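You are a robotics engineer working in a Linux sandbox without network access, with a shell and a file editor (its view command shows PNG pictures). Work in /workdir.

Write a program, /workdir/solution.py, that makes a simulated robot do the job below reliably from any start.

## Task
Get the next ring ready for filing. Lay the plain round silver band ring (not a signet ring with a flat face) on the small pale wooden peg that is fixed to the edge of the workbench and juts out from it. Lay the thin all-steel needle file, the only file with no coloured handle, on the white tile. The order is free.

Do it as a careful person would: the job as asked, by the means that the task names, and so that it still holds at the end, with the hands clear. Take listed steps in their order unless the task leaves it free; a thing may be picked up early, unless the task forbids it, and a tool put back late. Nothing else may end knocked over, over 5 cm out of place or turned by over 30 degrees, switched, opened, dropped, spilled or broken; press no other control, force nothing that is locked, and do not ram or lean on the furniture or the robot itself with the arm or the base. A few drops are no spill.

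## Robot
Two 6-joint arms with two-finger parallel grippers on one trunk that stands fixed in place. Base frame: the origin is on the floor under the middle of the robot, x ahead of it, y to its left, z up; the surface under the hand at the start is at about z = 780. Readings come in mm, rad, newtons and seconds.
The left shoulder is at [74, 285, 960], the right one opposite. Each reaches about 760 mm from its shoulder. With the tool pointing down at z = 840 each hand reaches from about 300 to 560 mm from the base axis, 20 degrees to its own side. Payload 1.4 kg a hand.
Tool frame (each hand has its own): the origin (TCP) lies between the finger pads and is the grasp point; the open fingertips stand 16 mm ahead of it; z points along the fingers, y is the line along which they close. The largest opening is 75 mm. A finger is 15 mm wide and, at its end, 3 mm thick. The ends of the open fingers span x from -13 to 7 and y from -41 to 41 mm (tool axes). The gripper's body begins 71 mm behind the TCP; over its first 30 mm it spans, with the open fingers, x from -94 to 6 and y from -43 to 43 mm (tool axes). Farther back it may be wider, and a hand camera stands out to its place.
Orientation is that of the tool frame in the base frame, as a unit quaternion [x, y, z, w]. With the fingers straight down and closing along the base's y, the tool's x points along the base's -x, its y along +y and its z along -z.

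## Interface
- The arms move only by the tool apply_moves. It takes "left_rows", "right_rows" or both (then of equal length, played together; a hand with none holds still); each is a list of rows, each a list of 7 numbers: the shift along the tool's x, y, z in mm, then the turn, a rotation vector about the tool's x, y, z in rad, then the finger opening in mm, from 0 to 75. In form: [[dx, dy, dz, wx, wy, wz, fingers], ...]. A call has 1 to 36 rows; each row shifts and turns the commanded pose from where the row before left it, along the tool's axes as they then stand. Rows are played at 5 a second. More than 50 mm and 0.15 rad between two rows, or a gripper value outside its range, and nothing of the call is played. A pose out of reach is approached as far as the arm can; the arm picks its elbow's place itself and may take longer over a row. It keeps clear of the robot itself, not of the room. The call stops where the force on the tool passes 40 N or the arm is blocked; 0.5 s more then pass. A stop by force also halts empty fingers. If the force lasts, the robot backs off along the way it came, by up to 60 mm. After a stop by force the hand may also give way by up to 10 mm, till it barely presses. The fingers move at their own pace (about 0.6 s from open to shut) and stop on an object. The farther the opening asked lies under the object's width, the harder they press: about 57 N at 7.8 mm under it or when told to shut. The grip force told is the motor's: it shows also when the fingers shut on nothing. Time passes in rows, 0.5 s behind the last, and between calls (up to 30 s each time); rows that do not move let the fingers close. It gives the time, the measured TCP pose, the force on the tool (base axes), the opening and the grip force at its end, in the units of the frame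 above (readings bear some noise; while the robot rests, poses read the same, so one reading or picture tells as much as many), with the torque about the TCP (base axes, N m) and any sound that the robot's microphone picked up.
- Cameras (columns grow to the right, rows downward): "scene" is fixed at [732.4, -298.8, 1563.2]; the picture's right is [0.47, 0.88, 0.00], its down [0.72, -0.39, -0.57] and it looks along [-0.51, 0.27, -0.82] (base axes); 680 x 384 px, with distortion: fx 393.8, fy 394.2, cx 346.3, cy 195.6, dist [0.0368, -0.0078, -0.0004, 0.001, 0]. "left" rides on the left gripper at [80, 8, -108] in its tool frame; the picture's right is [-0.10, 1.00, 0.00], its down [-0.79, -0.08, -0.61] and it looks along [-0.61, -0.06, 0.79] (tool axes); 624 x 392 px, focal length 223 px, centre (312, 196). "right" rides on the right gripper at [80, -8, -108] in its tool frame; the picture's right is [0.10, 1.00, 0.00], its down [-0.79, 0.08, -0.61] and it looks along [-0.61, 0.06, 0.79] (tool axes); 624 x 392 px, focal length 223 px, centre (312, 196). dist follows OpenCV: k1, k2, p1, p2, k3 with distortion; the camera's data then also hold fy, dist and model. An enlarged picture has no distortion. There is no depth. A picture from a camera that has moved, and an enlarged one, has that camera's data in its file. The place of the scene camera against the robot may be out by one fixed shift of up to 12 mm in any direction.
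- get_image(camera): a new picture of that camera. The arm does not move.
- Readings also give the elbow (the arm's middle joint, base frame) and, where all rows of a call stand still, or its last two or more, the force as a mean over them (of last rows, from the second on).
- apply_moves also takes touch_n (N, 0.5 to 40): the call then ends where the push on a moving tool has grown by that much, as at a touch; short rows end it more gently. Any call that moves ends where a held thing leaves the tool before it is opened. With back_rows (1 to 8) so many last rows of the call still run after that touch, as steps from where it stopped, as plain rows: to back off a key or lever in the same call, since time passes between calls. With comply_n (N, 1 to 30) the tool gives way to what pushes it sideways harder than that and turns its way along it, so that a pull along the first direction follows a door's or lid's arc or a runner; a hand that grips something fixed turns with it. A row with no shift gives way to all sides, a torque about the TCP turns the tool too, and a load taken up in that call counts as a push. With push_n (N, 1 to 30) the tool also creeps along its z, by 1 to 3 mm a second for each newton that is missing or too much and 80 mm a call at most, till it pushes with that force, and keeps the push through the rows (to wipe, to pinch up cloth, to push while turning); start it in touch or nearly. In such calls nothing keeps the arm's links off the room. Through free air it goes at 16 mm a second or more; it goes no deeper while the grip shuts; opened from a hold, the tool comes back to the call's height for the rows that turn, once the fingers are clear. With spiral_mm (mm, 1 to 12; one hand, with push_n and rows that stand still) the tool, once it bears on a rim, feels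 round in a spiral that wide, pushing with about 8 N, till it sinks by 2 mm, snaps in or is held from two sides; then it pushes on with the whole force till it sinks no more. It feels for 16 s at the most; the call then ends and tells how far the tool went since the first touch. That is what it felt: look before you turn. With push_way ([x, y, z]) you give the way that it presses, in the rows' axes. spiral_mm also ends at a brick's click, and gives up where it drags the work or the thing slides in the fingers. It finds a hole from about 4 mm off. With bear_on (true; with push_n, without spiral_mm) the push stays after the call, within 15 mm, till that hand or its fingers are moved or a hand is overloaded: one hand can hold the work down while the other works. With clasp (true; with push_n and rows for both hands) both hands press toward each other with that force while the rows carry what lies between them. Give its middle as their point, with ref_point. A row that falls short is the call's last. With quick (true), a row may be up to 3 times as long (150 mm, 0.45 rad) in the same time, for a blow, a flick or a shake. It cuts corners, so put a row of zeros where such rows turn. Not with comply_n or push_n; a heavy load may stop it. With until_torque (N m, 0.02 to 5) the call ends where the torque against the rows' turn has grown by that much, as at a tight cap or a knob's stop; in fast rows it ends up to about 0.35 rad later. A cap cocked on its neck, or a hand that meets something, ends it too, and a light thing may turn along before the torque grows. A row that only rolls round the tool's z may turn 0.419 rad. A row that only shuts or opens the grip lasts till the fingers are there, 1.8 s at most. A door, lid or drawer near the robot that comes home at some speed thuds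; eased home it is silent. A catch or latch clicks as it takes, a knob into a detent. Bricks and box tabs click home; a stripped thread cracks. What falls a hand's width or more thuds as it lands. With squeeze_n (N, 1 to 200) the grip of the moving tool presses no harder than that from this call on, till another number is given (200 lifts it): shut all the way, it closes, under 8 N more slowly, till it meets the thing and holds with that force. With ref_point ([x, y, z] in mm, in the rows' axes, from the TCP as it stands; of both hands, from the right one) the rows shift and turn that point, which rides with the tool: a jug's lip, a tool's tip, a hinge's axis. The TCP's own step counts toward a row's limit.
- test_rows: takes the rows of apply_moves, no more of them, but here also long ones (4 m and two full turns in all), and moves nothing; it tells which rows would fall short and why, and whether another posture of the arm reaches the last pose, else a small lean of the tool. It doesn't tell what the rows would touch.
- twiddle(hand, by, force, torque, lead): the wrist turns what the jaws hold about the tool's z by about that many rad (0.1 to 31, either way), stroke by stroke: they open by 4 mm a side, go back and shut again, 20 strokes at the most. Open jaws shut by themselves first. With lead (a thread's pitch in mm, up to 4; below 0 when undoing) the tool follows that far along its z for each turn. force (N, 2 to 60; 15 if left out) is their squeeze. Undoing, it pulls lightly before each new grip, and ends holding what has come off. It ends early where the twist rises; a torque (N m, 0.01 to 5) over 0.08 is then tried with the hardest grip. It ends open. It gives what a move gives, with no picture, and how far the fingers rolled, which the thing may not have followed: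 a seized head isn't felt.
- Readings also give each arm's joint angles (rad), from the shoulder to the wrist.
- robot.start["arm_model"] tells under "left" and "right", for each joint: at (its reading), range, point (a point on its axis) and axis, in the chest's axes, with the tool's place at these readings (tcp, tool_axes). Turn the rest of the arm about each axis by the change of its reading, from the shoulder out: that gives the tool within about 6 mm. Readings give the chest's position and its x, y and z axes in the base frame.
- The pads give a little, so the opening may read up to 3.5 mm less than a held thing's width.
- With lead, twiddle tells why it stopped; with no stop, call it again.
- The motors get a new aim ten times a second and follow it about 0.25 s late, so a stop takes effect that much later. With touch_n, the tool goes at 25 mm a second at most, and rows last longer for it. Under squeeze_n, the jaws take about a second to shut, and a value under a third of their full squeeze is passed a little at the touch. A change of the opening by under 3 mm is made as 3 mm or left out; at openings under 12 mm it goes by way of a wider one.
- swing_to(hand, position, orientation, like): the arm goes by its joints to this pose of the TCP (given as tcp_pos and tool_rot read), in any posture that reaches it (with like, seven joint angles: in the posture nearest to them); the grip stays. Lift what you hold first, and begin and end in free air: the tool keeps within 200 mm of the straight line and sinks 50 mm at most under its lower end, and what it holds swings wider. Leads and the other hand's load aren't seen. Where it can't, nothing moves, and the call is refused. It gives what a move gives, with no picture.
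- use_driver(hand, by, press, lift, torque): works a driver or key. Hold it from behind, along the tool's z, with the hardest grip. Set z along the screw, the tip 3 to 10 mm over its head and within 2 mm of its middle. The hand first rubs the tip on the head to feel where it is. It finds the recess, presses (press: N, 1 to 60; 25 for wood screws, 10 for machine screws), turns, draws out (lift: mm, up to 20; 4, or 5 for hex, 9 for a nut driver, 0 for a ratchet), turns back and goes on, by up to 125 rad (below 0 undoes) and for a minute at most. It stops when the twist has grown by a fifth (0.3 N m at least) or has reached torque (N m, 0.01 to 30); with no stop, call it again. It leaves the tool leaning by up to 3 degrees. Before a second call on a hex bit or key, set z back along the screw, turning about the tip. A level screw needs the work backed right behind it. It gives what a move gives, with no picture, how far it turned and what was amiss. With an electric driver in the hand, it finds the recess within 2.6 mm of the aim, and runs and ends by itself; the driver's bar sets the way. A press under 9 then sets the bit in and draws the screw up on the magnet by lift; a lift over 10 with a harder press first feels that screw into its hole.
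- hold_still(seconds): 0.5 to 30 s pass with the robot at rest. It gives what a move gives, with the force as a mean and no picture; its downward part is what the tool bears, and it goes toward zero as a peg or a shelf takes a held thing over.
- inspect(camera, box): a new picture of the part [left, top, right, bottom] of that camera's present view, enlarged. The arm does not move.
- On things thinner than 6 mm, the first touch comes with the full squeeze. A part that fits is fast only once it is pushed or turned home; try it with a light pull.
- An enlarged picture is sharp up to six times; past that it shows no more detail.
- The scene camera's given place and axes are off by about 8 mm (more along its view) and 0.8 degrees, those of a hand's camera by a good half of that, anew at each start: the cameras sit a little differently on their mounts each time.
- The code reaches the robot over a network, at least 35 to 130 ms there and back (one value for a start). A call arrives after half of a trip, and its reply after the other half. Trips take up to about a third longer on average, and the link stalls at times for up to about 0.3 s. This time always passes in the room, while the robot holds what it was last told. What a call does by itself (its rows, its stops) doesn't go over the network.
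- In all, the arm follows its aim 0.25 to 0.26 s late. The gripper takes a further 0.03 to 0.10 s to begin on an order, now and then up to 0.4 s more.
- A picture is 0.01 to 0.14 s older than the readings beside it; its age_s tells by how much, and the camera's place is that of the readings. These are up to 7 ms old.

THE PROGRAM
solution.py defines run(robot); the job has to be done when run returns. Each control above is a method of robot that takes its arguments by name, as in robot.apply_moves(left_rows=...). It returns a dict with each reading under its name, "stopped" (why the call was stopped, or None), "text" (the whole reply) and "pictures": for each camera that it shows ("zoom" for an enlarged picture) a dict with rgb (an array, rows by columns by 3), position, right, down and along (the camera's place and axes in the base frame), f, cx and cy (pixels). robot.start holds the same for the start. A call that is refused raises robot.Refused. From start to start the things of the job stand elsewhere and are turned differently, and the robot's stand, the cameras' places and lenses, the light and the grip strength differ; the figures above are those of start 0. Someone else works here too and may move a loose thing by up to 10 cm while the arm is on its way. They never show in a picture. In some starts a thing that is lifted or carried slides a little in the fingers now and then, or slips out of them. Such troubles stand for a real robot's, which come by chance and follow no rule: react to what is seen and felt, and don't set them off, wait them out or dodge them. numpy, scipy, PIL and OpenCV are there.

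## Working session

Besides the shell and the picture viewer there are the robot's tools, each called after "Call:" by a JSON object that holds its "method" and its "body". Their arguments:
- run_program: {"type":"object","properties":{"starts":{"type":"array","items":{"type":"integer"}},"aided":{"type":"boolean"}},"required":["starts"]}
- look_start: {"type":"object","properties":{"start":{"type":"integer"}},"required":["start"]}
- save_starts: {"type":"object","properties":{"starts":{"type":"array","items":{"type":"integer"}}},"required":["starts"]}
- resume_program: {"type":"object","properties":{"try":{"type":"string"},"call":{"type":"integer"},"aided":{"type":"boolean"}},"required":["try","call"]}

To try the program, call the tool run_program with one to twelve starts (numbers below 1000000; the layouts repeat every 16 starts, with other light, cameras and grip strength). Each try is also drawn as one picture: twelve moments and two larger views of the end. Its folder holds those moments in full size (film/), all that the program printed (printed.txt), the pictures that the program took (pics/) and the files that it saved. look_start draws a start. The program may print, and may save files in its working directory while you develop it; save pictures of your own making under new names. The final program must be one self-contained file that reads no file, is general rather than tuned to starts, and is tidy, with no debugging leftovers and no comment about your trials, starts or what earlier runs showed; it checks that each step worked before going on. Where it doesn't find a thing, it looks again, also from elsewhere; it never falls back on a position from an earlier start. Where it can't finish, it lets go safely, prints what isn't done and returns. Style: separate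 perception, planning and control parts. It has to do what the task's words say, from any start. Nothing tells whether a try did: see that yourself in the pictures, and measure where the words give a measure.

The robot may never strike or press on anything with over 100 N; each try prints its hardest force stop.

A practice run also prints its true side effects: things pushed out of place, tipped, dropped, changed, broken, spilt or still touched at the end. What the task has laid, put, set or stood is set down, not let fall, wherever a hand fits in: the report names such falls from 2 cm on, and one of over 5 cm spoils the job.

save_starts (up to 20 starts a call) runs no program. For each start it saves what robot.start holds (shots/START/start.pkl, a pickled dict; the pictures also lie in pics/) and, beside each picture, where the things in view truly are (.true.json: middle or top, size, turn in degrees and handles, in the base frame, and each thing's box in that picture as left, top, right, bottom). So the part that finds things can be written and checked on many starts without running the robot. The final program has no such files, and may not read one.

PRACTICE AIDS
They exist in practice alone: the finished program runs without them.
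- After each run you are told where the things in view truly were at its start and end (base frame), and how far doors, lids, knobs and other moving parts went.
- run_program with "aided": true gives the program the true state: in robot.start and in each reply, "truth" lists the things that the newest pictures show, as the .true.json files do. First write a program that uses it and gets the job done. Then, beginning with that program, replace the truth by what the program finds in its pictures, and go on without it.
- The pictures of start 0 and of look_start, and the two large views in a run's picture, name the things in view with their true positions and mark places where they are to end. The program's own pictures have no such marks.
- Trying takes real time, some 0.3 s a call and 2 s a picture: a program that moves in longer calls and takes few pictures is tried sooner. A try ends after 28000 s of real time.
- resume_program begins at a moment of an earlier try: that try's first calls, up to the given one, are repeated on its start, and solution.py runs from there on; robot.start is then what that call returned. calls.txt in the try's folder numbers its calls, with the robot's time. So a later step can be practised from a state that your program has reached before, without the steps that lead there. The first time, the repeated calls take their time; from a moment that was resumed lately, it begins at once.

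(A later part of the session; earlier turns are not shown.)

Call:
{"method": "run_program", "body": {"starts": [37,22,23,24,25,26,27,28,29,30]}}

```text
start 37: the program ran to its end; ended at 204 s after 166 calls; force stops 0; side effects: none; picture: runs/016_start37/film.png
truly, at the start (base frame, mm): plain band ring middle [211.0, -145.0, 785.0], turned 49.0 degrees; bench pin middle [198.0, -168.0, 786.0], turned -90.0 degrees; half-round needle file middle [245.0, -115.0, 782.0], turned 107.0 degrees; white tile top [575.0, -97.0, 786.0], turned -94.0 degrees; soldering brick middle [281.0, -364.0, 798.0], turned -90.0 degrees; tweezers arm middle [296.0, -251.0, 784.0], turned to 0.0 degrees (shut 0.0, open 4.0); signet ring middle [254.0, 29.0, 792.0], turned -96.0 degrees; signet ring middle [283.0, -6.0, 791.0], turned -100.0 degrees; steel tweezers middle [304.0, -247.0, 784.0], turned -1.0 degrees; signet ring middle [299.0, -4.0, 790.0], turned 158.0 degrees; signet ring middle [267.0, 72.0, 790.0], turned -92.0 degrees; brass wire brush middle [241.0, -224.0, 798.0], turned -165.0 degrees; flat-nose pliers middle [350.0, -228.0, 784.0], turned 9.0 degrees; signet ring middle [268.0, -46.0, 788.0], turned 78.0 degrees; signet ring middle [281.0, -58.0, 789.0], turned -126.0 degrees; flat-nose pliers handle middle [350.0, -217.0, 783.0], turned to 0.0 degrees (shut 0.0, open 28.0)
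truly, at the end (base frame, mm): plain band ring middle [200.0, -168.0, 797.0], turned 14.0 degrees; bench pin middle [198.0, -168.0, 786.0], turned -90.0 degrees; half-round needle file middle [579.0, -94.0, 788.0], turned 10.0 degrees; white tile top [575.0, -97.0, 786.0], turned -94.0 degrees; tweezers arm middle [296.0, -251.0, 784.0], turned to 0.0 degrees (shut 0.0, open 4.0); steel tweezers middle [304.0, -247.0, 784.0], turned -1.0 degrees; flat-nose pliers middle [350.0, -228.0, 784.0], turned 9.0 degrees; flat-nose pliers handle middle [350.0, -217.0, 783.0], turned to 0.0 degrees (shut 0.0, open 28.0); brass wire brush middle [241.0, -224.0, 798.0], turned -165.0 degrees; crucible shard middle [302.0, -186.0, 782.0], turned -90.0 degrees; soldering brick middle [281.0, -364.0, 798.0], turned -90.0 degrees; rouge bar middle [370.0, 370.0, 791.0], turned -75.0 degrees; red bottle cap middle [320.0, -145.0, 786.0], turned -90.0 degrees; flat needle file middle [445.0, -238.0, 783.0], turned -86.0 degrees; round needle file middle [467.0, -246.0, 783.0], turned -89.0 degrees; square needle file middle [489.0, -254.0, 783.0], turned -92.0 degrees
truly, parts that move: tweezers arm turns from 0 (shut) to 4 (open) degrees: 0 at the start, 0 to 0 on the way, 0 at the end; flat-nose pliers handle turns from 0 (shut) to 28 (open) degrees: 0 at the start, 0 to 0 on the way, 0 at the end; polisher switch turns from 13 (shut) to -13 (open) degrees: 13 at the start, 13 to 13 on the way, 13 at the end; polishing mop turns from 0 (shut) to 360 (open) degrees: -0 at the start, -0 to -0 on the way, -0 at the end; round-nose pliers handle turns from 0 (shut) to 28 (open) degrees: 0 at the start, 0 to 0 on the way, 0 at the end; catch drawer slides from 0 (shut) to 270 (open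) mm: 0 at the start, 0 to 0 on the way, 0 at the end

start 22: the program ran to its end; ended at 258 s after 212 calls; force stops 0; side effects: none; picture: runs/016_start22/film.png
truly, at the start (base frame, mm): plain band ring middle [236.0, -137.0, 785.0], turned 11.0 degrees; bench pin middle [198.0, -168.0, 786.0], turned -90.0 degrees; half-round needle file middle [245.0, -115.0, 782.0], turned 107.0 degrees; white tile top [575.0, -97.0, 786.0], turned -94.0 degrees; signet ring middle [254.0, 29.0, 792.0], turned -96.0 degrees; signet ring middle [283.0, -6.0, 791.0], turned -100.0 degrees; signet ring middle [299.0, -4.0, 790.0], turned 158.0 degrees; signet ring middle [267.0, 72.0, 790.0], turned -92.0 degrees; signet ring middle [268.0, -46.0, 788.0], turned 78.0 degrees; signet ring middle [281.0, -58.0, 789.0], turned -126.0 degrees; paintbrush middle [357.0, -38.0, 784.0], turned -147.0 degrees; brass wire brush middle [241.0, -224.0, 798.0], turned -165.0 degrees; red bottle cap middle [320.0, -145.0, 786.0], turned -90.0 degrees; tweezers arm middle [296.0, -251.0, 784.0], turned to 0.0 degrees (shut 0.0, open 4.0); steel tweezers middle [304.0, -247.0, 784.0], turned -1.0 degrees; flat-nose pliers middle [350.0, -228.0, 784.0], turned 9.0 degrees
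truly, at the end (base frame, mm): plain band ring middle [197.0, -169.0, 797.0], turned 11.0 degrees; bench pin middle [198.0, -168.0, 786.0], turned -90.0 degrees; half-round needle file middle [581.0, -94.0, 788.0], turned 10.0 degrees; white tile top [575.0, -97.0, 786.0], turned -94.0 degrees; tweezers arm middle [296.0, -251.0, 784.0], turned to 0.0 degrees (shut 0.0, open 4.0); steel tweezers middle [304.0, -247.0, 784.0], turned -1.0 degrees; flat-nose pliers middle [350.0, -228.0, 784.0], turned 9.0 degrees; flat-nose pliers handle middle [350.0, -217.0, 783.0], turned to 0.0 degrees (shut 0.0, open 28.0); brass wire brush middle [241.0, -224.0, 798.0], turned -165.0 degrees; crucible shard middle [302.0, -186.0, 782.0], turned -90.0 degrees; soldering brick middle [281.0, -364.0, 798.0], turned -90.0 degrees; rouge bar middle [370.0, 370.0, 791.0], turned -75.0 degrees; red bottle cap middle [320.0, -145.0, 786.0], turned -90.0 degrees; flat needle file middle [445.0, -238.0, 783.0], turned -86.0 degrees; round needle file middle [467.0, -246.0, 783.0], turned -89.0 degrees; polisher switch middle [456.0, 385.0, 809.0], turned to 13.0 degrees (shut 13.0, open -13.0)
truly, parts that move: tweezers arm turns from 0 (shut) to 4 (open) degrees: 0 at the start, 0 to 0 on the way, 0 at the end; polisher switch turns from 13 (shut) to -13 (open) degrees: 13 at the start, 13 to 13 on the way, 13 at the end; polishing mop turns from 0 (shut) to 360 (open) degrees: -0 at the start, -0 to -0 on the way, -0 at the end; flat-nose pliers handle turns from 0 (shut) to 28 (open) degrees: 0 at the start, 0 to 0 on the way, 0 at the end; round-nose pliers handle turns from 0 (shut) to 28 (open) degrees: 0 at the start, 0 to 0 on the way, 0 at the end; catch drawer slides from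 0 (shut) to 270 (open) mm: 0 at the start, 0 to 0 on the way, 0 at the end

start 23: the program ran to its end; ended at 201 s after 148 calls; force stops 0; side effects: none; picture: runs/016_start23/film.png
truly, at the start (base frame, mm): plain band ring middle [249.0, -173.0, 785.0], turned 170.0 degrees; bench pin middle [198.0, -168.0, 786.0], turned -90.0 degrees; half-round needle file middle [245.0, -115.0, 782.0], turned 107.0 degrees; white tile top [575.0, -97.0, 786.0], turned -94.0 degrees; signet ring middle [254.0, 29.0, 792.0], turned -96.0 degrees; signet ring middle [267.0, 72.0, 790.0], turned -92.0 degrees; signet ring middle [283.0, -6.0, 791.0], turned -100.0 degrees; signet ring middle [299.0, -4.0, 790.0], turned 158.0 degrees; signet ring middle [268.0, -46.0, 788.0], turned 78.0 degrees; signet ring middle [281.0, -58.0, 789.0], turned -126.0 degrees; paintbrush middle [357.0, -38.0, 784.0], turned -147.0 degrees; brass wire brush middle [241.0, -224.0, 798.0], turned -165.0 degrees; tweezers arm middle [296.0, -251.0, 784.0], turned to 0.0 degrees (shut 0.0, open 4.0); steel tweezers middle [304.0, -247.0, 784.0], turned -1.0 degrees; soldering brick middle [281.0, -364.0, 798.0], turned -90.0 degrees; flat-nose pliers middle [350.0, -228.0, 784.0], turned 9.0 degrees
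truly, at the end (base frame, mm): plain band ring middle [199.0, -168.0, 797.0], turned 175.0 degrees; bench pin middle [198.0, -168.0, 786.0], turned -90.0 degrees; half-round needle file middle [582.0, -93.0, 788.0], turned 10.0 degrees; white tile top [575.0, -97.0, 786.0], turned -94.0 degrees; tweezers arm middle [296.0, -251.0, 784.0], turned to 0.0 degrees (shut 0.0, open 4.0); flat-nose pliers middle [350.0, -228.0, 784.0], turned 9.0 degrees; steel tweezers middle [304.0, -247.0, 784.0], turned -1.0 degrees; flat-nose pliers handle middle [350.0, -217.0, 783.0], turned to 0.0 degrees (shut 0.0, open 28.0); brass wire brush middle [241.0, -224.0, 798.0], turned -165.0 degrees; crucible shard middle [302.0, -186.0, 782.0], turned -90.0 degrees; soldering brick middle [281.0, -364.0, 798.0], turned -90.0 degrees; rouge bar middle [370.0, 370.0, 791.0], turned -75.0 degrees; red bottle cap middle [320.0, -145.0, 786.0], turned -90.0 degrees; flat needle file middle [445.0, -238.0, 783.0], turned -86.0 degrees; round needle file middle [467.0, -246.0, 783.0], turned -89.0 degrees; polishing mop middle [520.0, 283.0, 888.0], turned to -0.0 degrees (shut 0.0, open 360.0)
truly, parts that move: tweezers arm turns from 0 (shut) to 4 (open) degrees: 0 at the start, 0 to 0 on the way, 0 at the end; polisher switch turns from 13 (shut) to -13 (open) degrees: 13 at the start, 13 to 13 on the way, 13 at the end; polishing mop turns from 0 (shut) to 360 (open) degrees: -0 at the start, -0 to -0 on the way, -0 at the end; flat-nose pliers handle turns from 0 (shut) to 28 (open) degrees: 0 at the start, 0 to 0 on the way, 0 at the end; round-nose pliers handle turns from 0 (shut) to 28 (open) degrees: 0 at the start, 0 to 0 on the way, 0 at the end; catch drawer slides from 0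 (shut) to 270 (open) mm: 0 at the start, 0 to 0 on the way, 0 at the end

start 24: the program ran to its end; ended at 220 s after 159 calls; force stops 0; side effects: none; picture: runs/016_start24/film.png
truly, at the start (base frame, mm): plain band ring middle [274.0, -149.0, 785.0], turned 167.0 degrees; bench pin middle [198.0, -168.0, 786.0], turned -90.0 degrees; half-round needle file middle [245.0, -115.0, 782.0], turned 107.0 degrees; white tile top [575.0, -97.0, 786.0], turned -94.0 degrees; signet ring middle [254.0, 29.0, 792.0], turned -96.0 degrees; signet ring middle [283.0, -6.0, 791.0], turned -100.0 degrees; signet ring middle [267.0, 72.0, 790.0], turned -92.0 degrees; signet ring middle [299.0, -4.0, 790.0], turned 158.0 degrees; signet ring middle [268.0, -46.0, 788.0], turned 78.0 degrees; signet ring middle [281.0, -58.0, 789.0], turned -126.0 degrees; brass wire brush middle [241.0, -223.0, 798.0], turned -165.0 degrees; paintbrush middle [357.0, -38.0, 784.0], turned -147.0 degrees; tweezers arm middle [296.0, -251.0, 784.0], turned to 0.0 degrees (shut 0.0, open 4.0); steel tweezers middle [304.0, -247.0, 784.0], turned -1.0 degrees; soldering brick middle [281.0, -364.0, 798.0], turned -90.0 degrees; flat-nose pliers middle [350.0, -228.0, 784.0], turned 9.0 degrees
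truly, at the end (base frame, mm): plain band ring middle [198.0, -167.0, 797.0], turned -177.0 degrees; bench pin middle [198.0, -168.0, 786.0], turned -90.0 degrees; half-round needle file middle [578.0, -94.0, 788.0], turned 9.0 degrees; white tile top [575.0, -97.0, 786.0], turned -94.0 degrees; tweezers arm middle [296.0, -251.0, 784.0], turned to 0.0 degrees (shut 0.0, open 4.0); steel tweezers middle [304.0, -247.0, 784.0], turned -1.0 degrees; flat-nose pliers middle [350.0, -228.0, 784.0], turned 9.0 degrees; flat-nose pliers handle middle [350.0, -217.0, 783.0], turned to 0.0 degrees (shut 0.0, open 28.0); brass wire brush middle [241.0, -223.0, 798.0], turned -165.0 degrees; crucible shard middle [302.0, -186.0, 782.0], turned -90.0 degrees; soldering brick middle [281.0, -364.0, 798.0], turned -90.0 degrees; rouge bar middle [370.0, 370.0, 791.0], turned -75.0 degrees; red bottle cap middle [320.0, -145.0, 786.0], turned -90.0 degrees; flat needle file middle [445.0, -238.0, 783.0], turned -86.0 degrees; round needle file middle [467.0, -246.0, 783.0], turned -89.0 degrees; polishing mop middle [520.0, 283.0, 888.0], turned to -0.0 degrees (shut 0.0, open 360.0)
truly, parts that move: tweezers arm turns from 0 (shut) to 4 (open) degrees: 0 at the start, 0 to 0 on the way, 0 at the end; flat-nose pliers handle turns from 0 (shut) to 28 (open) degrees: 0 at the start, 0 to 0 on the way, 0 at the end; polisher switch turns from 13 (shut) to -13 (open) degrees: 13 at the start, 13 to 13 on the way, 13 at the end; polishing mop turns from 0 (shut) to 360 (open) degrees: -0 at the start, -0 to -0 on the way, -0 at the end; round-nose pliers handle turns from 0 (shut) to 28 (open) degrees: 0 at the start, 0 to 0 on the way, 0 at the end; catch drawer slides from 0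 (shut) to 270 (open) mm: 0 at the start, 0 to 0 on the way, 0 at the end

start 25: the program ran to its end; ended at 199 s after 153 calls; force stops 0; side effects: none; picture: runs/016_start25/film.png
truly, at the start (base frame, mm): plain band ring middle [223.0, -149.0, 785.0], turned 35.0 degrees; bench pin middle [198.0, -168.0, 786.0], turned -90.0 degrees; half-round needle file middle [245.0, -115.0, 782.0], turned 107.0 degrees; white tile top [575.0, -97.0, 786.0], turned -94.0 degrees; signet ring middle [283.0, -6.0, 791.0], turned -100.0 degrees; signet ring middle [268.0, -46.0, 788.0], turned 78.0 degrees; signet ring middle [299.0, -4.0, 790.0], turned 158.0 degrees; signet ring middle [281.0, -58.0, 789.0], turned -126.0 degrees; signet ring middle [254.0, 29.0, 792.0], turned -96.0 degrees; paintbrush middle [357.0, -38.0, 784.0], turned -147.0 degrees; signet ring middle [267.0, 72.0, 790.0], turned -92.0 degrees; soldering brick middle [281.0, -364.0, 798.0], turned -90.0 degrees; red bottle cap middle [320.0, -145.0, 786.0], turned -90.0 degrees; tweezers arm middle [296.0, -251.0, 784.0], turned to 0.0 degrees (shut 0.0, open 4.0); steel tweezers middle [304.0, -247.0, 784.0], turned -1.0 degrees; brass wire brush middle [241.0, -224.0, 798.0], turned -165.0 degrees
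truly, at the end (base frame, mm): plain band ring middle [198.0, -169.0, 797.0], turned 39.0 degrees; bench pin middle [198.0, -168.0, 786.0], turned -90.0 degrees; half-round needle file middle [581.0, -94.0, 788.0], turned 10.0 degrees; white tile top [575.0, -97.0, 786.0], turned -94.0 degrees; tweezers arm middle [296.0, -251.0, 784.0], turned to 0.0 degrees (shut 0.0, open 4.0); steel tweezers middle [304.0, -247.0, 784.0], turned -1.0 degrees; flat-nose pliers middle [350.0, -228.0, 784.0], turned 9.0 degrees; flat-nose pliers handle middle [350.0, -217.0, 783.0], turned to 0.0 degrees (shut 0.0, open 28.0); brass wire brush middle [241.0, -224.0, 798.0], turned -165.0 degrees; crucible shard middle [302.0, -186.0, 782.0], turned -90.0 degrees; soldering brick middle [281.0, -364.0, 798.0], turned -90.0 degrees; rouge bar middle [370.0, 370.0, 791.0], turned -75.0 degrees; red bottle cap middle [320.0, -145.0, 786.0], turned -90.0 degrees; flat needle file middle [445.0, -238.0, 783.0], turned -86.0 degrees; round needle file middle [467.0, -246.0, 783.0], turned -89.0 degrees; polishing mop middle [520.0, 283.0, 888.0], turned to -0.0 degrees (shut 0.0, open 360.0)
truly, parts that move: tweezers arm turns from 0 (shut) to 4 (open) degrees: 0 at the start, 0 to 0 on the way, 0 at the end; polisher switch turns from 13 (shut) to -13 (open) degrees: 13 at the start, 13 to 13 on the way, 13 at the end; polishing mop turns from 0 (shut) to 360 (open) degrees: -0 at the start, -0 to -0 on the way, -0 at the end; flat-nose pliers handle turns from 0 (shut) to 28 (open) degrees: 0 at the start, 0 to 0 on the way, 0 at the end; round-nose pliers handle turns from 0 (shut) to 28 (open) degrees: 0 at the start, 0 to 0 on the way, 0 at the end; catch drawer slides from 0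 (shut) to 270 (open) mm: 0 at the start, 0 to 0 on the way, 0 at the end

start 26: the program ran to its end; ended at 207 s after 152 calls; force stops 0; side effects: none; picture: runs/016_start26/film.png
truly, at the start (base frame, mm): plain band ring middle [243.0, -166.0, 785.0], turned 62.0 degrees; bench pin middle [198.0, -168.0, 786.0], turned -90.0 degrees; half-round needle file middle [245.0, -115.0, 782.0], turned 107.0 degrees; white tile top [575.0, -97.0, 786.0], turned -94.0 degrees; signet ring middle [254.0, 29.0, 792.0], turned -96.0 degrees; signet ring middle [267.0, 72.0, 790.0], turned -92.0 degrees; signet ring middle [283.0, -6.0, 791.0], turned -100.0 degrees; signet ring middle [299.0, -4.0, 790.0], turned 158.0 degrees; signet ring middle [268.0, -46.0, 788.0], turned 78.0 degrees; signet ring middle [281.0, -58.0, 789.0], turned -126.0 degrees; paintbrush middle [357.0, -38.0, 784.0], turned -147.0 degrees; brass wire brush middle [241.0, -224.0, 798.0], turned -165.0 degrees; tweezers arm middle [296.0, -251.0, 784.0], turned to 0.0 degrees (shut 0.0, open 4.0); steel tweezers middle [304.0, -247.0, 784.0], turned -1.0 degrees; soldering brick middle [281.0, -364.0, 798.0], turned -90.0 degrees; flat-nose pliers middle [350.0, -228.0, 784.0], turned 9.0 degrees
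truly, at the end (base frame, mm): plain band ring middle [198.0, -169.0, 797.0], turned 65.0 degrees; bench pin middle [198.0, -168.0, 786.0], turned -90.0 degrees; half-round needle file middle [581.0, -94.0, 788.0], turned 10.0 degrees; white tile top [575.0, -97.0, 786.0], turned -94.0 degrees; tweezers arm middle [296.0, -251.0, 784.0], turned to 0.0 degrees (shut 0.0, open 4.0); steel tweezers middle [304.0, -247.0, 784.0], turned -1.0 degrees; flat-nose pliers middle [350.0, -228.0, 784.0], turned 9.0 degrees; flat-nose pliers handle middle [350.0, -217.0, 783.0], turned to 0.0 degrees (shut 0.0, open 28.0); brass wire brush middle [241.0, -224.0, 798.0], turned -165.0 degrees; crucible shard middle [302.0, -186.0, 782.0], turned -90.0 degrees; soldering brick middle [281.0, -364.0, 798.0], turned -90.0 degrees; rouge bar middle [370.0, 370.0, 791.0], turned -75.0 degrees; red bottle cap middle [320.0, -145.0, 786.0], turned -90.0 degrees; flat needle file middle [445.0, -238.0, 783.0], turned -86.0 degrees; round needle file middle [467.0, -246.0, 783.0], turned -89.0 degrees; polisher switch middle [456.0, 385.0, 809.0], turned to 13.0 degrees (shut 13.0, open -13.0)
truly, parts that move: tweezers arm turns from 0 (shut) to 4 (open) degrees: 0 at the start, 0 to 0 on the way, 0 at the end; polisher switch turns from 13 (shut) to -13 (open) degrees: 13 at the start, 13 to 13 on the way, 13 at the end; polishing mop turns from 0 (shut) to 360 (open) degrees: -0 at the start, -0 to -0 on the way, -0 at the end; flat-nose pliers handle turns from 0 (shut) to 28 (open) degrees: 0 at the start, 0 to 0 on the way, 0 at the end; round-nose pliers handle turns from 0 (shut) to 28 (open) degrees: 0 at the start, 0 to 0 on the way, 0 at the end; catch drawer slides from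 0 (shut) to 270 (open) mm: 0 at the start, 0 to 0 on the way, 0 at the end

start 27: the program ran to its end; ended at 263 s after 193 calls; force stops 0; side effects: none; picture: runs/016_start27/film.png
truly, at the start (base frame, mm): plain band ring middle [239.0, -160.0, 785.0], turned -157.0 degrees; bench pin middle [198.0, -168.0, 786.0], turned -90.0 degrees; half-round needle file middle [245.0, -115.0, 782.0], turned 107.0 degrees; white tile top [575.0, -97.0, 786.0], turned -94.0 degrees; signet ring middle [254.0, 29.0, 792.0], turned -96.0 degrees; signet ring middle [283.0, -6.0, 791.0], turned -100.0 degrees; signet ring middle [299.0, -4.0, 790.0], turned 158.0 degrees; signet ring middle [267.0, 72.0, 790.0], turned -92.0 degrees; signet ring middle [268.0, -46.0, 788.0], turned 78.0 degrees; signet ring middle [281.0, -58.0, 789.0], turned -126.0 degrees; paintbrush middle [357.0, -38.0, 784.0], turned -147.0 degrees; brass wire brush middle [241.0, -223.0, 798.0], turned -165.0 degrees; soldering brick middle [281.0, -364.0, 798.0], turned -90.0 degrees; tweezers arm middle [296.0, -251.0, 784.0], turned to 0.0 degrees (shut 0.0, open 4.0); steel tweezers middle [304.0, -247.0, 784.0], turned -1.0 degrees; red bottle cap middle [320.0, -145.0, 786.0], turned -90.0 degrees
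truly, at the end (base frame, mm): plain band ring middle [198.0, -168.0, 797.0], turned -151.0 degrees; bench pin middle [198.0, -168.0, 786.0], turned -90.0 degrees; half-round needle file middle [581.0, -93.0, 788.0], turned 10.0 degrees; white tile top [575.0, -97.0, 786.0], turned -94.0 degrees; tweezers arm middle [296.0, -251.0, 784.0], turned to 0.0 degrees (shut 0.0, open 4.0); steel tweezers middle [304.0, -247.0, 784.0], turned -1.0 degrees; flat-nose pliers middle [350.0, -228.0, 784.0], turned 9.0 degrees; flat-nose pliers handle middle [350.0, -217.0, 783.0], turned to 0.0 degrees (shut 0.0, open 28.0); brass wire brush middle [241.0, -223.0, 798.0], turned -165.0 degrees; crucible shard middle [302.0, -186.0, 782.0], turned -90.0 degrees; soldering brick middle [281.0, -364.0, 798.0], turned -90.0 degrees; rouge bar middle [370.0, 370.0, 791.0], turned -75.0 degrees; red bottle cap middle [320.0, -145.0, 786.0], turned -90.0 degrees; flat needle file middle [445.0, -238.0, 783.0], turned -86.0 degrees; round needle file middle [467.0, -246.0, 783.0], turned -89.0 degrees; polishing mop middle [520.0, 283.0, 888.0], turned to -0.0 degrees (shut 0.0, open 360.0)
truly, parts that move: tweezers arm turns from 0 (shut) to 4 (open) degrees: 0 at the start, 0 to 0 on the way, 0 at the end; polishing mop turns from 0 (shut) to 360 (open) degrees: -0 at the start, -0 to -0 on the way, -0 at the end; polisher switch turns from 13 (shut) to -13 (open) degrees: 13 at the start, 13 to 13 on the way, 13 at the end; flat-nose pliers handle turns from 0 (shut) to 28 (open) degrees: 0 at the start, 0 to 0 on the way, 0 at the end; round-nose pliers handle turns from 0 (shut) to 28 (open) degrees: 0 at the start, 0 to 0 on the way, 0 at the end; catch drawer slides from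 0 (shut) to 270 (open) mm: 0 at the start, 0 to 0 on the way, 0 at the end

start 28: the program ran to its end; ended at 201 s after 156 calls; force stops 0; side effects: none; picture: runs/016_start28/film.png
truly, at the start (base frame, mm): plain band ring middle [224.0, -153.0, 785.0], turned 3.0 degrees; bench pin middle [198.0, -168.0, 786.0], turned -90.0 degrees; half-round needle file middle [245.0, -115.0, 782.0], turned 107.0 degrees; white tile top [575.0, -97.0, 786.0], turned -94.0 degrees; signet ring middle [254.0, 29.0, 792.0], turned -96.0 degrees; signet ring middle [283.0, -6.0, 791.0], turned -100.0 degrees; signet ring middle [299.0, -4.0, 790.0], turned 158.0 degrees; signet ring middle [267.0, 72.0, 790.0], turned -92.0 degrees; signet ring middle [268.0, -46.0, 788.0], turned 78.0 degrees; tweezers arm middle [296.0, -251.0, 784.0], turned to 0.0 degrees (shut 0.0, open 4.0); signet ring middle [281.0, -58.0, 789.0], turned -126.0 degrees; steel tweezers middle [304.0, -247.0, 784.0], turned -1.0 degrees; flat-nose pliers middle [350.0, -228.0, 784.0], turned 9.0 degrees; soldering brick middle [281.0, -364.0, 798.0], turned -90.0 degrees; flat-nose pliers handle middle [350.0, -217.0, 783.0], turned to 0.0 degrees (shut 0.0, open 28.0); paintbrush middle [357.0, -38.0, 784.0], turned -147.0 degrees
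truly, at the end (base frame, mm): plain band ring middle [198.0, -168.0, 797.0], turned 8.0 degrees; bench pin middle [198.0, -168.0, 786.0], turned -90.0 degrees; half-round needle file middle [580.0, -95.0, 788.0], turned 10.0 degrees; white tile top [575.0, -97.0, 786.0], turned -94.0 degrees; tweezers arm middle [296.0, -251.0, 784.0], turned to 0.0 degrees (shut 0.0, open 4.0); steel tweezers middle [304.0, -247.0, 784.0], turned -1.0 degrees; flat-nose pliers middle [350.0, -228.0, 784.0], turned 9.0 degrees; flat-nose pliers handle middle [350.0, -217.0, 783.0], turned to 0.0 degrees (shut 0.0, open 28.0); brass wire brush middle [241.0, -224.0, 798.0], turned -165.0 degrees; crucible shard middle [302.0, -186.0, 782.0], turned -90.0 degrees; soldering brick middle [281.0, -364.0, 798.0], turned -90.0 degrees; rouge bar middle [370.0, 370.0, 791.0], turned -75.0 degrees; red bottle cap middle [320.0, -145.0, 786.0], turned -90.0 degrees; flat needle file middle [445.0, -238.0, 783.0], turned -86.0 degrees; round needle file middle [467.0, -246.0, 783.0], turned -89.0 degrees; polishing mop middle [520.0, 283.0, 888.0], turned to -0.0 degrees (shut 0.0, open 360.0)
truly, parts that move: tweezers arm turns from 0 (shut) to 4 (open) degrees: 0 at the start, 0 to 0 on the way, 0 at the end; flat-nose pliers handle turns from 0 (shut) to 28 (open) degrees: 0 at the start, 0 to 0 on the way, 0 at the end; polishing mop turns from 0 (shut) to 360 (open) degrees: -0 at the start, -0 to -0 on the way, -0 at the end; round-nose pliers handle turns from 0 (shut) to 28 (open) degrees: 0 at the start, 0 to 0 on the way, 0 at the end; polisher switch turns from 13 (shut) to -13 (open) degrees: 13 at the start, 13 to 13 on the way, 13 at the end; catch drawer slides from 0 (shut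) to 270 (open) mm: 0 at the start, 0 to 0 on the way, 0 at the end

start 29: the program ran to its end; ended at 200 s after 152 calls; force stops 0; side effects: none; picture: runs/016_start29/film.png
truly, at the start (base frame, mm): plain band ring middle [218.0, -101.0, 785.0], turned 129.0 degrees; bench pin middle [198.0, -168.0, 786.0], turned -90.0 degrees; half-round needle file middle [245.0, -115.0, 782.0], turned 107.0 degrees; white tile top [575.0, -97.0, 786.0], turned -94.0 degrees; signet ring middle [254.0, 29.0, 792.0], turned -96.0 degrees; signet ring middle [283.0, -6.0, 791.0], turned -100.0 degrees; signet ring middle [299.0, -4.0, 790.0], turned 158.0 degrees; soldering brick middle [281.0, -364.0, 798.0], turned -90.0 degrees; signet ring middle [267.0, 72.0, 790.0], turned -92.0 degrees; signet ring middle [268.0, -46.0, 788.0], turned 78.0 degrees; tweezers arm middle [296.0, -251.0, 784.0], turned to 0.0 degrees (shut 0.0, open 4.0); signet ring middle [281.0, -58.0, 789.0], turned -126.0 degrees; steel tweezers middle [304.0, -247.0, 784.0], turned -1.0 degrees; brass wire brush middle [241.0, -223.0, 798.0], turned -165.0 degrees; paintbrush middle [357.0, -38.0, 784.0], turned -147.0 degrees; flat-nose pliers middle [350.0, -228.0, 784.0], turned 9.0 degrees
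truly, at the end (base frame, mm): plain band ring middle [198.0, -168.0, 797.0], turned 129.0 degrees; bench pin middle [198.0, -168.0, 786.0], turned -90.0 degrees; half-round needle file middle [577.0, -94.0, 788.0], turned 9.0 degrees; white tile top [575.0, -97.0, 786.0], turned -94.0 degrees; tweezers arm middle [296.0, -251.0, 784.0], turned to 0.0 degrees (shut 0.0, open 4.0); steel tweezers middle [304.0, -247.0, 784.0], turned -1.0 degrees; flat-nose pliers middle [350.0, -228.0, 784.0], turned 9.0 degrees; flat-nose pliers handle middle [350.0, -217.0, 783.0], turned to 0.0 degrees (shut 0.0, open 28.0); brass wire brush middle [241.0, -223.0, 798.0], turned -165.0 degrees; crucible shard middle [302.0, -186.0, 782.0], turned -90.0 degrees; soldering brick middle [281.0, -364.0, 798.0], turned -90.0 degrees; rouge bar middle [370.0, 370.0, 791.0], turned -75.0 degrees; red bottle cap middle [320.0, -145.0, 786.0], turned -90.0 degrees; flat needle file middle [445.0, -238.0, 783.0], turned -86.0 degrees; round needle file middle [467.0, -246.0, 783.0], turned -89.0 degrees; polishing mop middle [520.0, 283.0, 888.0], turned to -0.0 degrees (shut 0.0, open 360.0)
truly, parts that move: tweezers arm turns from 0 (shut) to 4 (open) degrees: 0 at the start, 0 to 0 on the way, 0 at the end; flat-nose pliers handle turns from 0 (shut) to 28 (open) degrees: 0 at the start, 0 to 0 on the way, 0 at the end; polishing mop turns from 0 (shut) to 360 (open) degrees: -0 at the start, -0 to -0 on the way, -0 at the end; polisher switch turns from 13 (shut) to -13 (open) degrees: 13 at the start, 13 to 13 on the way, 13 at the end; round-nose pliers handle turns from 0 (shut) to 28 (open) degrees: 0 at the start, 0 to 0 on the way, 0 at the end; catch drawer slides from 0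 (shut) to 270 (open) mm: 0 at the start, 0 to 0 on the way, 0 at the end

start 30: the program ran to its end; ended at 197 s after 154 calls; force stops 0; side effects: none; picture: runs/016_start30/film.png
truly, at the start (base frame, mm): plain band ring middle [234.0, -163.0, 785.0], turned -51.0 degrees; bench pin middle [198.0, -168.0, 786.0], turned -90.0 degrees; half-round needle file middle [245.0, -115.0, 782.0], turned 107.0 degrees; white tile top [575.0, -97.0, 786.0], turned -94.0 degrees; soldering brick middle [281.0, -364.0, 798.0], turned -90.0 degrees; signet ring middle [254.0, 29.0, 792.0], turned -96.0 degrees; signet ring middle [283.0, -6.0, 791.0], turned -100.0 degrees; signet ring middle [299.0, -4.0, 790.0], turned 158.0 degrees; signet ring middle [267.0, 72.0, 790.0], turned -92.0 degrees; signet ring middle [268.0, -46.0, 788.0], turned 78.0 degrees; signet ring middle [281.0, -58.0, 789.0], turned -126.0 degrees; paintbrush middle [357.0, -38.0, 784.0], turned -147.0 degrees; tweezers arm middle [296.0, -251.0, 784.0], turned to 0.0 degrees (shut 0.0, open 4.0); steel tweezers middle [304.0, -247.0, 784.0], turned -1.0 degrees; brass wire brush middle [241.0, -224.0, 798.0], turned -165.0 degrees; flat-nose pliers middle [350.0, -228.0, 784.0], turned 9.0 degrees
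truly, at the end (base frame, mm): plain band ring middle [199.0, -168.0, 797.0], turned -52.0 degrees; bench pin middle [198.0, -168.0, 786.0], turned -90.0 degrees; half-round needle file middle [580.0, -94.0, 788.0], turned 11.0 degrees; white tile top [575.0, -97.0, 786.0], turned -94.0 degrees; tweezers arm middle [296.0, -251.0, 784.0], turned to 0.0 degrees (shut 0.0, open 4.0); steel tweezers middle [304.0, -247.0, 784.0], turned -1.0 degrees; flat-nose pliers middle [350.0, -228.0, 784.0], turned 9.0 degrees; flat-nose pliers handle middle [350.0, -217.0, 783.0], turned to 0.0 degrees (shut 0.0, open 28.0); brass wire brush middle [241.0, -224.0, 798.0], turned -165.0 degrees; crucible shard middle [302.0, -186.0, 782.0], turned -90.0 degrees; soldering brick middle [281.0, -364.0, 798.0], turned -90.0 degrees; rouge bar middle [370.0, 370.0, 791.0], turned -75.0 degrees; red bottle cap middle [320.0, -145.0, 786.0], turned -90.0 degrees; flat needle file middle [445.0, -238.0, 783.0], turned -86.0 degrees; round needle file middle [467.0, -246.0, 783.0], turned -89.0 degrees; polishing mop middle [520.0, 283.0, 888.0], turned to -0.0 degrees (shut 0.0, open 360.0)
truly, parts that move: tweezers arm turns from 0 (shut) to 4 (open) degrees: 0 at the start, 0 to 0 on the way, 0 at the end; flat-nose pliers handle turns from 0 (shut) to 28 (open) degrees: 0 at the start, 0 to 0 on the way, 0 at the end; polisher switch turns from 13 (shut) to -13 (open) degrees: 13 at the start, 13 to 13 on the way, 13 at the end; polishing mop turns from 0 (shut) to 360 (open) degrees: -0 at the start, -0 to -0 on the way, -0 at the end; round-nose pliers handle turns from 0 (shut) to 28 (open) degrees: 0 at the start, 0 to 0 on the way, 0 at the end; catch drawer slides from 0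 (shut) to 270 (open) mm: 0 at the start, 0 to 0 on the way, 0 at the end
```

```bash
cd /workdir && ls && wc -l parts/* && cat mk.sh brief.sh && ./brief.sh 016
```

```text
beam.py
brief.sh
cams.py
cases.py
cases2.py
conv.py
dev.py
exp
geo.py
gt.py
gt2.py
gt3.py
gt4.py
gt_true.pkl
he.pkl
he.py
he2.py
kin.py
kin2.py
lay.py
mk.sh
mont.py
parts
pics
runs
shots
solution.py
start0
t1.py
t10.py
t11.py
t12.py
t13.py
t14.py
t2.py
t20.py
t21.py
t22.py
t23.py
t24.py
t25.py
t26.py
t27.py
t28.py
t29.py
t3.py
t30.py
t31.py
t32.py
t33.py
t34.py
t35.py
t36.py
t37.py
t38.py
t39.py
t4.py
t40.py
t41.py
t5.py
t6.py
t7.py
t8.py
t9.py
tri.py
v
  243 parts/10_geometry.py
  316 parts/20_views.py
  383 parts/30_things.py
  160 parts/40_planning.py
  211 parts/50_control.py
  447 parts/60_job.py
 1760 total
#!/bin/bash
# ./mk.sh [devfile]: parts (+ dev hook) -> solution.py
cd /workdir; cat parts/*.py $1 > solution.py; python3 -c "import ast;ast.parse(open('solution.py').read())"
#!/bin/bash
for d in runs/$1_start*; do echo "== $d $(tail -1 $d/log.txt | cut -c1-40) $(cat $d/printed.txt | head -3)"; grep -E "!!|trouble|Trace|Error|None|holds" $d/log.txt | cut -c1-170; done
== runs/016_start22 [258 c212 v74] cpu 72.429 
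[73 c74 v23] holds [(15, -25, 33, 0, (0.9)), (15, -25, 42, 0, (4.3))] 0
[136 c128 v41] holds [((107.0), 22, 20, 0.0, (0.0)), (10, 22, 18, 0.0, (3.2))] 12
[147 c134 v45] trouble it has been moved 19.9
[164 c148 v51] file None
[183 c162 v57] holds [((107.5), 30, 20, 0.0, (1.2)), (10, 30, 18, 0.0, (3.2))] 20
== runs/016_start23 [201 c148 v58] cpu 52.373 
[74 c51 v23] holds [(15, -25, 33, 0, (2.0)), (20, -25, 42, 0, (0.1))] 0
[128 c99 v41] holds [((106.5), 22, 20, 0.0, (0.0)), (10, 22, 18, 0.0, (3.2))] 12
== runs/016_start24 [220 c159 v58] cpu 51.164 
[74 c51 v23] holds [(5, -25, 33, 0, 0.0), (20, -25, 42, 0, (0.3))] 0
[136 c104 v41] holds [((107.0), 22, 20, 0.0, (0.0)), (10, 22, 18, 0.0, (3.2))] 12
== runs/016_start25 [199 c153 v58] cpu 53.534 
[72 c51 v23] holds [(15, -25, 26, 3, (1.1)), (20, -25, 42, 3, (0.5))] 0
[128 c103 v41] holds [((106.5), 22, 20, 0.0, (0.0)), (10, 22, 18, 0.0, (3.2))] 12
== runs/016_start26 [207 c152 v58] cpu 54.304 
[74 c51 v23] holds [(15, -25, 33, 0, (0.5)), (20, -25, 42, 0, (0.3))] 0
[134 c103 v41] holds [((106.5), 22, 20, 0.0, (0.0)), (10, 22, 18, 0.0, (3.2))] 12
== runs/016_start27 [263 c193 v74] cpu 70.469 
[73 c51 v23] holds [(15, -25, 33, 0, (0.3)), (20, -25, 42, 0, (0.3))] 0
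[138 c107 v41] holds [((106.0), 22, 20, 0.0, (0.0)), (10, 22, 18, 0.0, (3.2))] 12
[153 c116 v45] trouble it has been moved 19.9
[170 c130 v51] file None
[188 c142 v57] holds [((107.0), 22, 20, 0.0, (0.0)), (10, 22, 18, 0.0, (3.2))] 12
== runs/016_start28 [201 c156 v58] cpu 49.978 
[70 c51 v23] holds [(15, -25, 33, 3, 0.0), (20, -25, 42, 3, (0.7))] 0
[130 c106 v41] holds [((106.0), 22, 20, 0.0, (0.0)), (10, 22, 18, 0.0, (3.2))] 12
== runs/016_start29 [200 c152 v58] cpu 48.672 
[71 c51 v23] holds [(20, -25, 33, 0, 0.0), (20, -25, 42, 0, (0.3))] 0
[131 c105 v41] holds [((106.5), 22, 20, 0.0, (0.0)), (10, 22, 18, 0.0, (3.2))] 12
== runs/016_start30 [197 c154 v58] cpu 50.020 
[70 c51 v23] holds [(20, -25, 33, 0, 0.0), (20, -25, 42, 0, (0.5))] 0
[128 c105 v41] holds [((106.0), 22, 20, 0.0, (0.0)), (10, 22, 18, 0.0, (3.2))] 12
== runs/016_start37 [204 c166 v58] cpu 51.606 
[70 c59 v23] holds [(50, -25, 33, 3, 0.0), (15, -25, 42, 3, (0.6))] 0
[134 c116 v41] holds [((106.0), 22, 20, 0.0, (0.0)), (10, 22, 18, 0.0, (3.2))] 12
```

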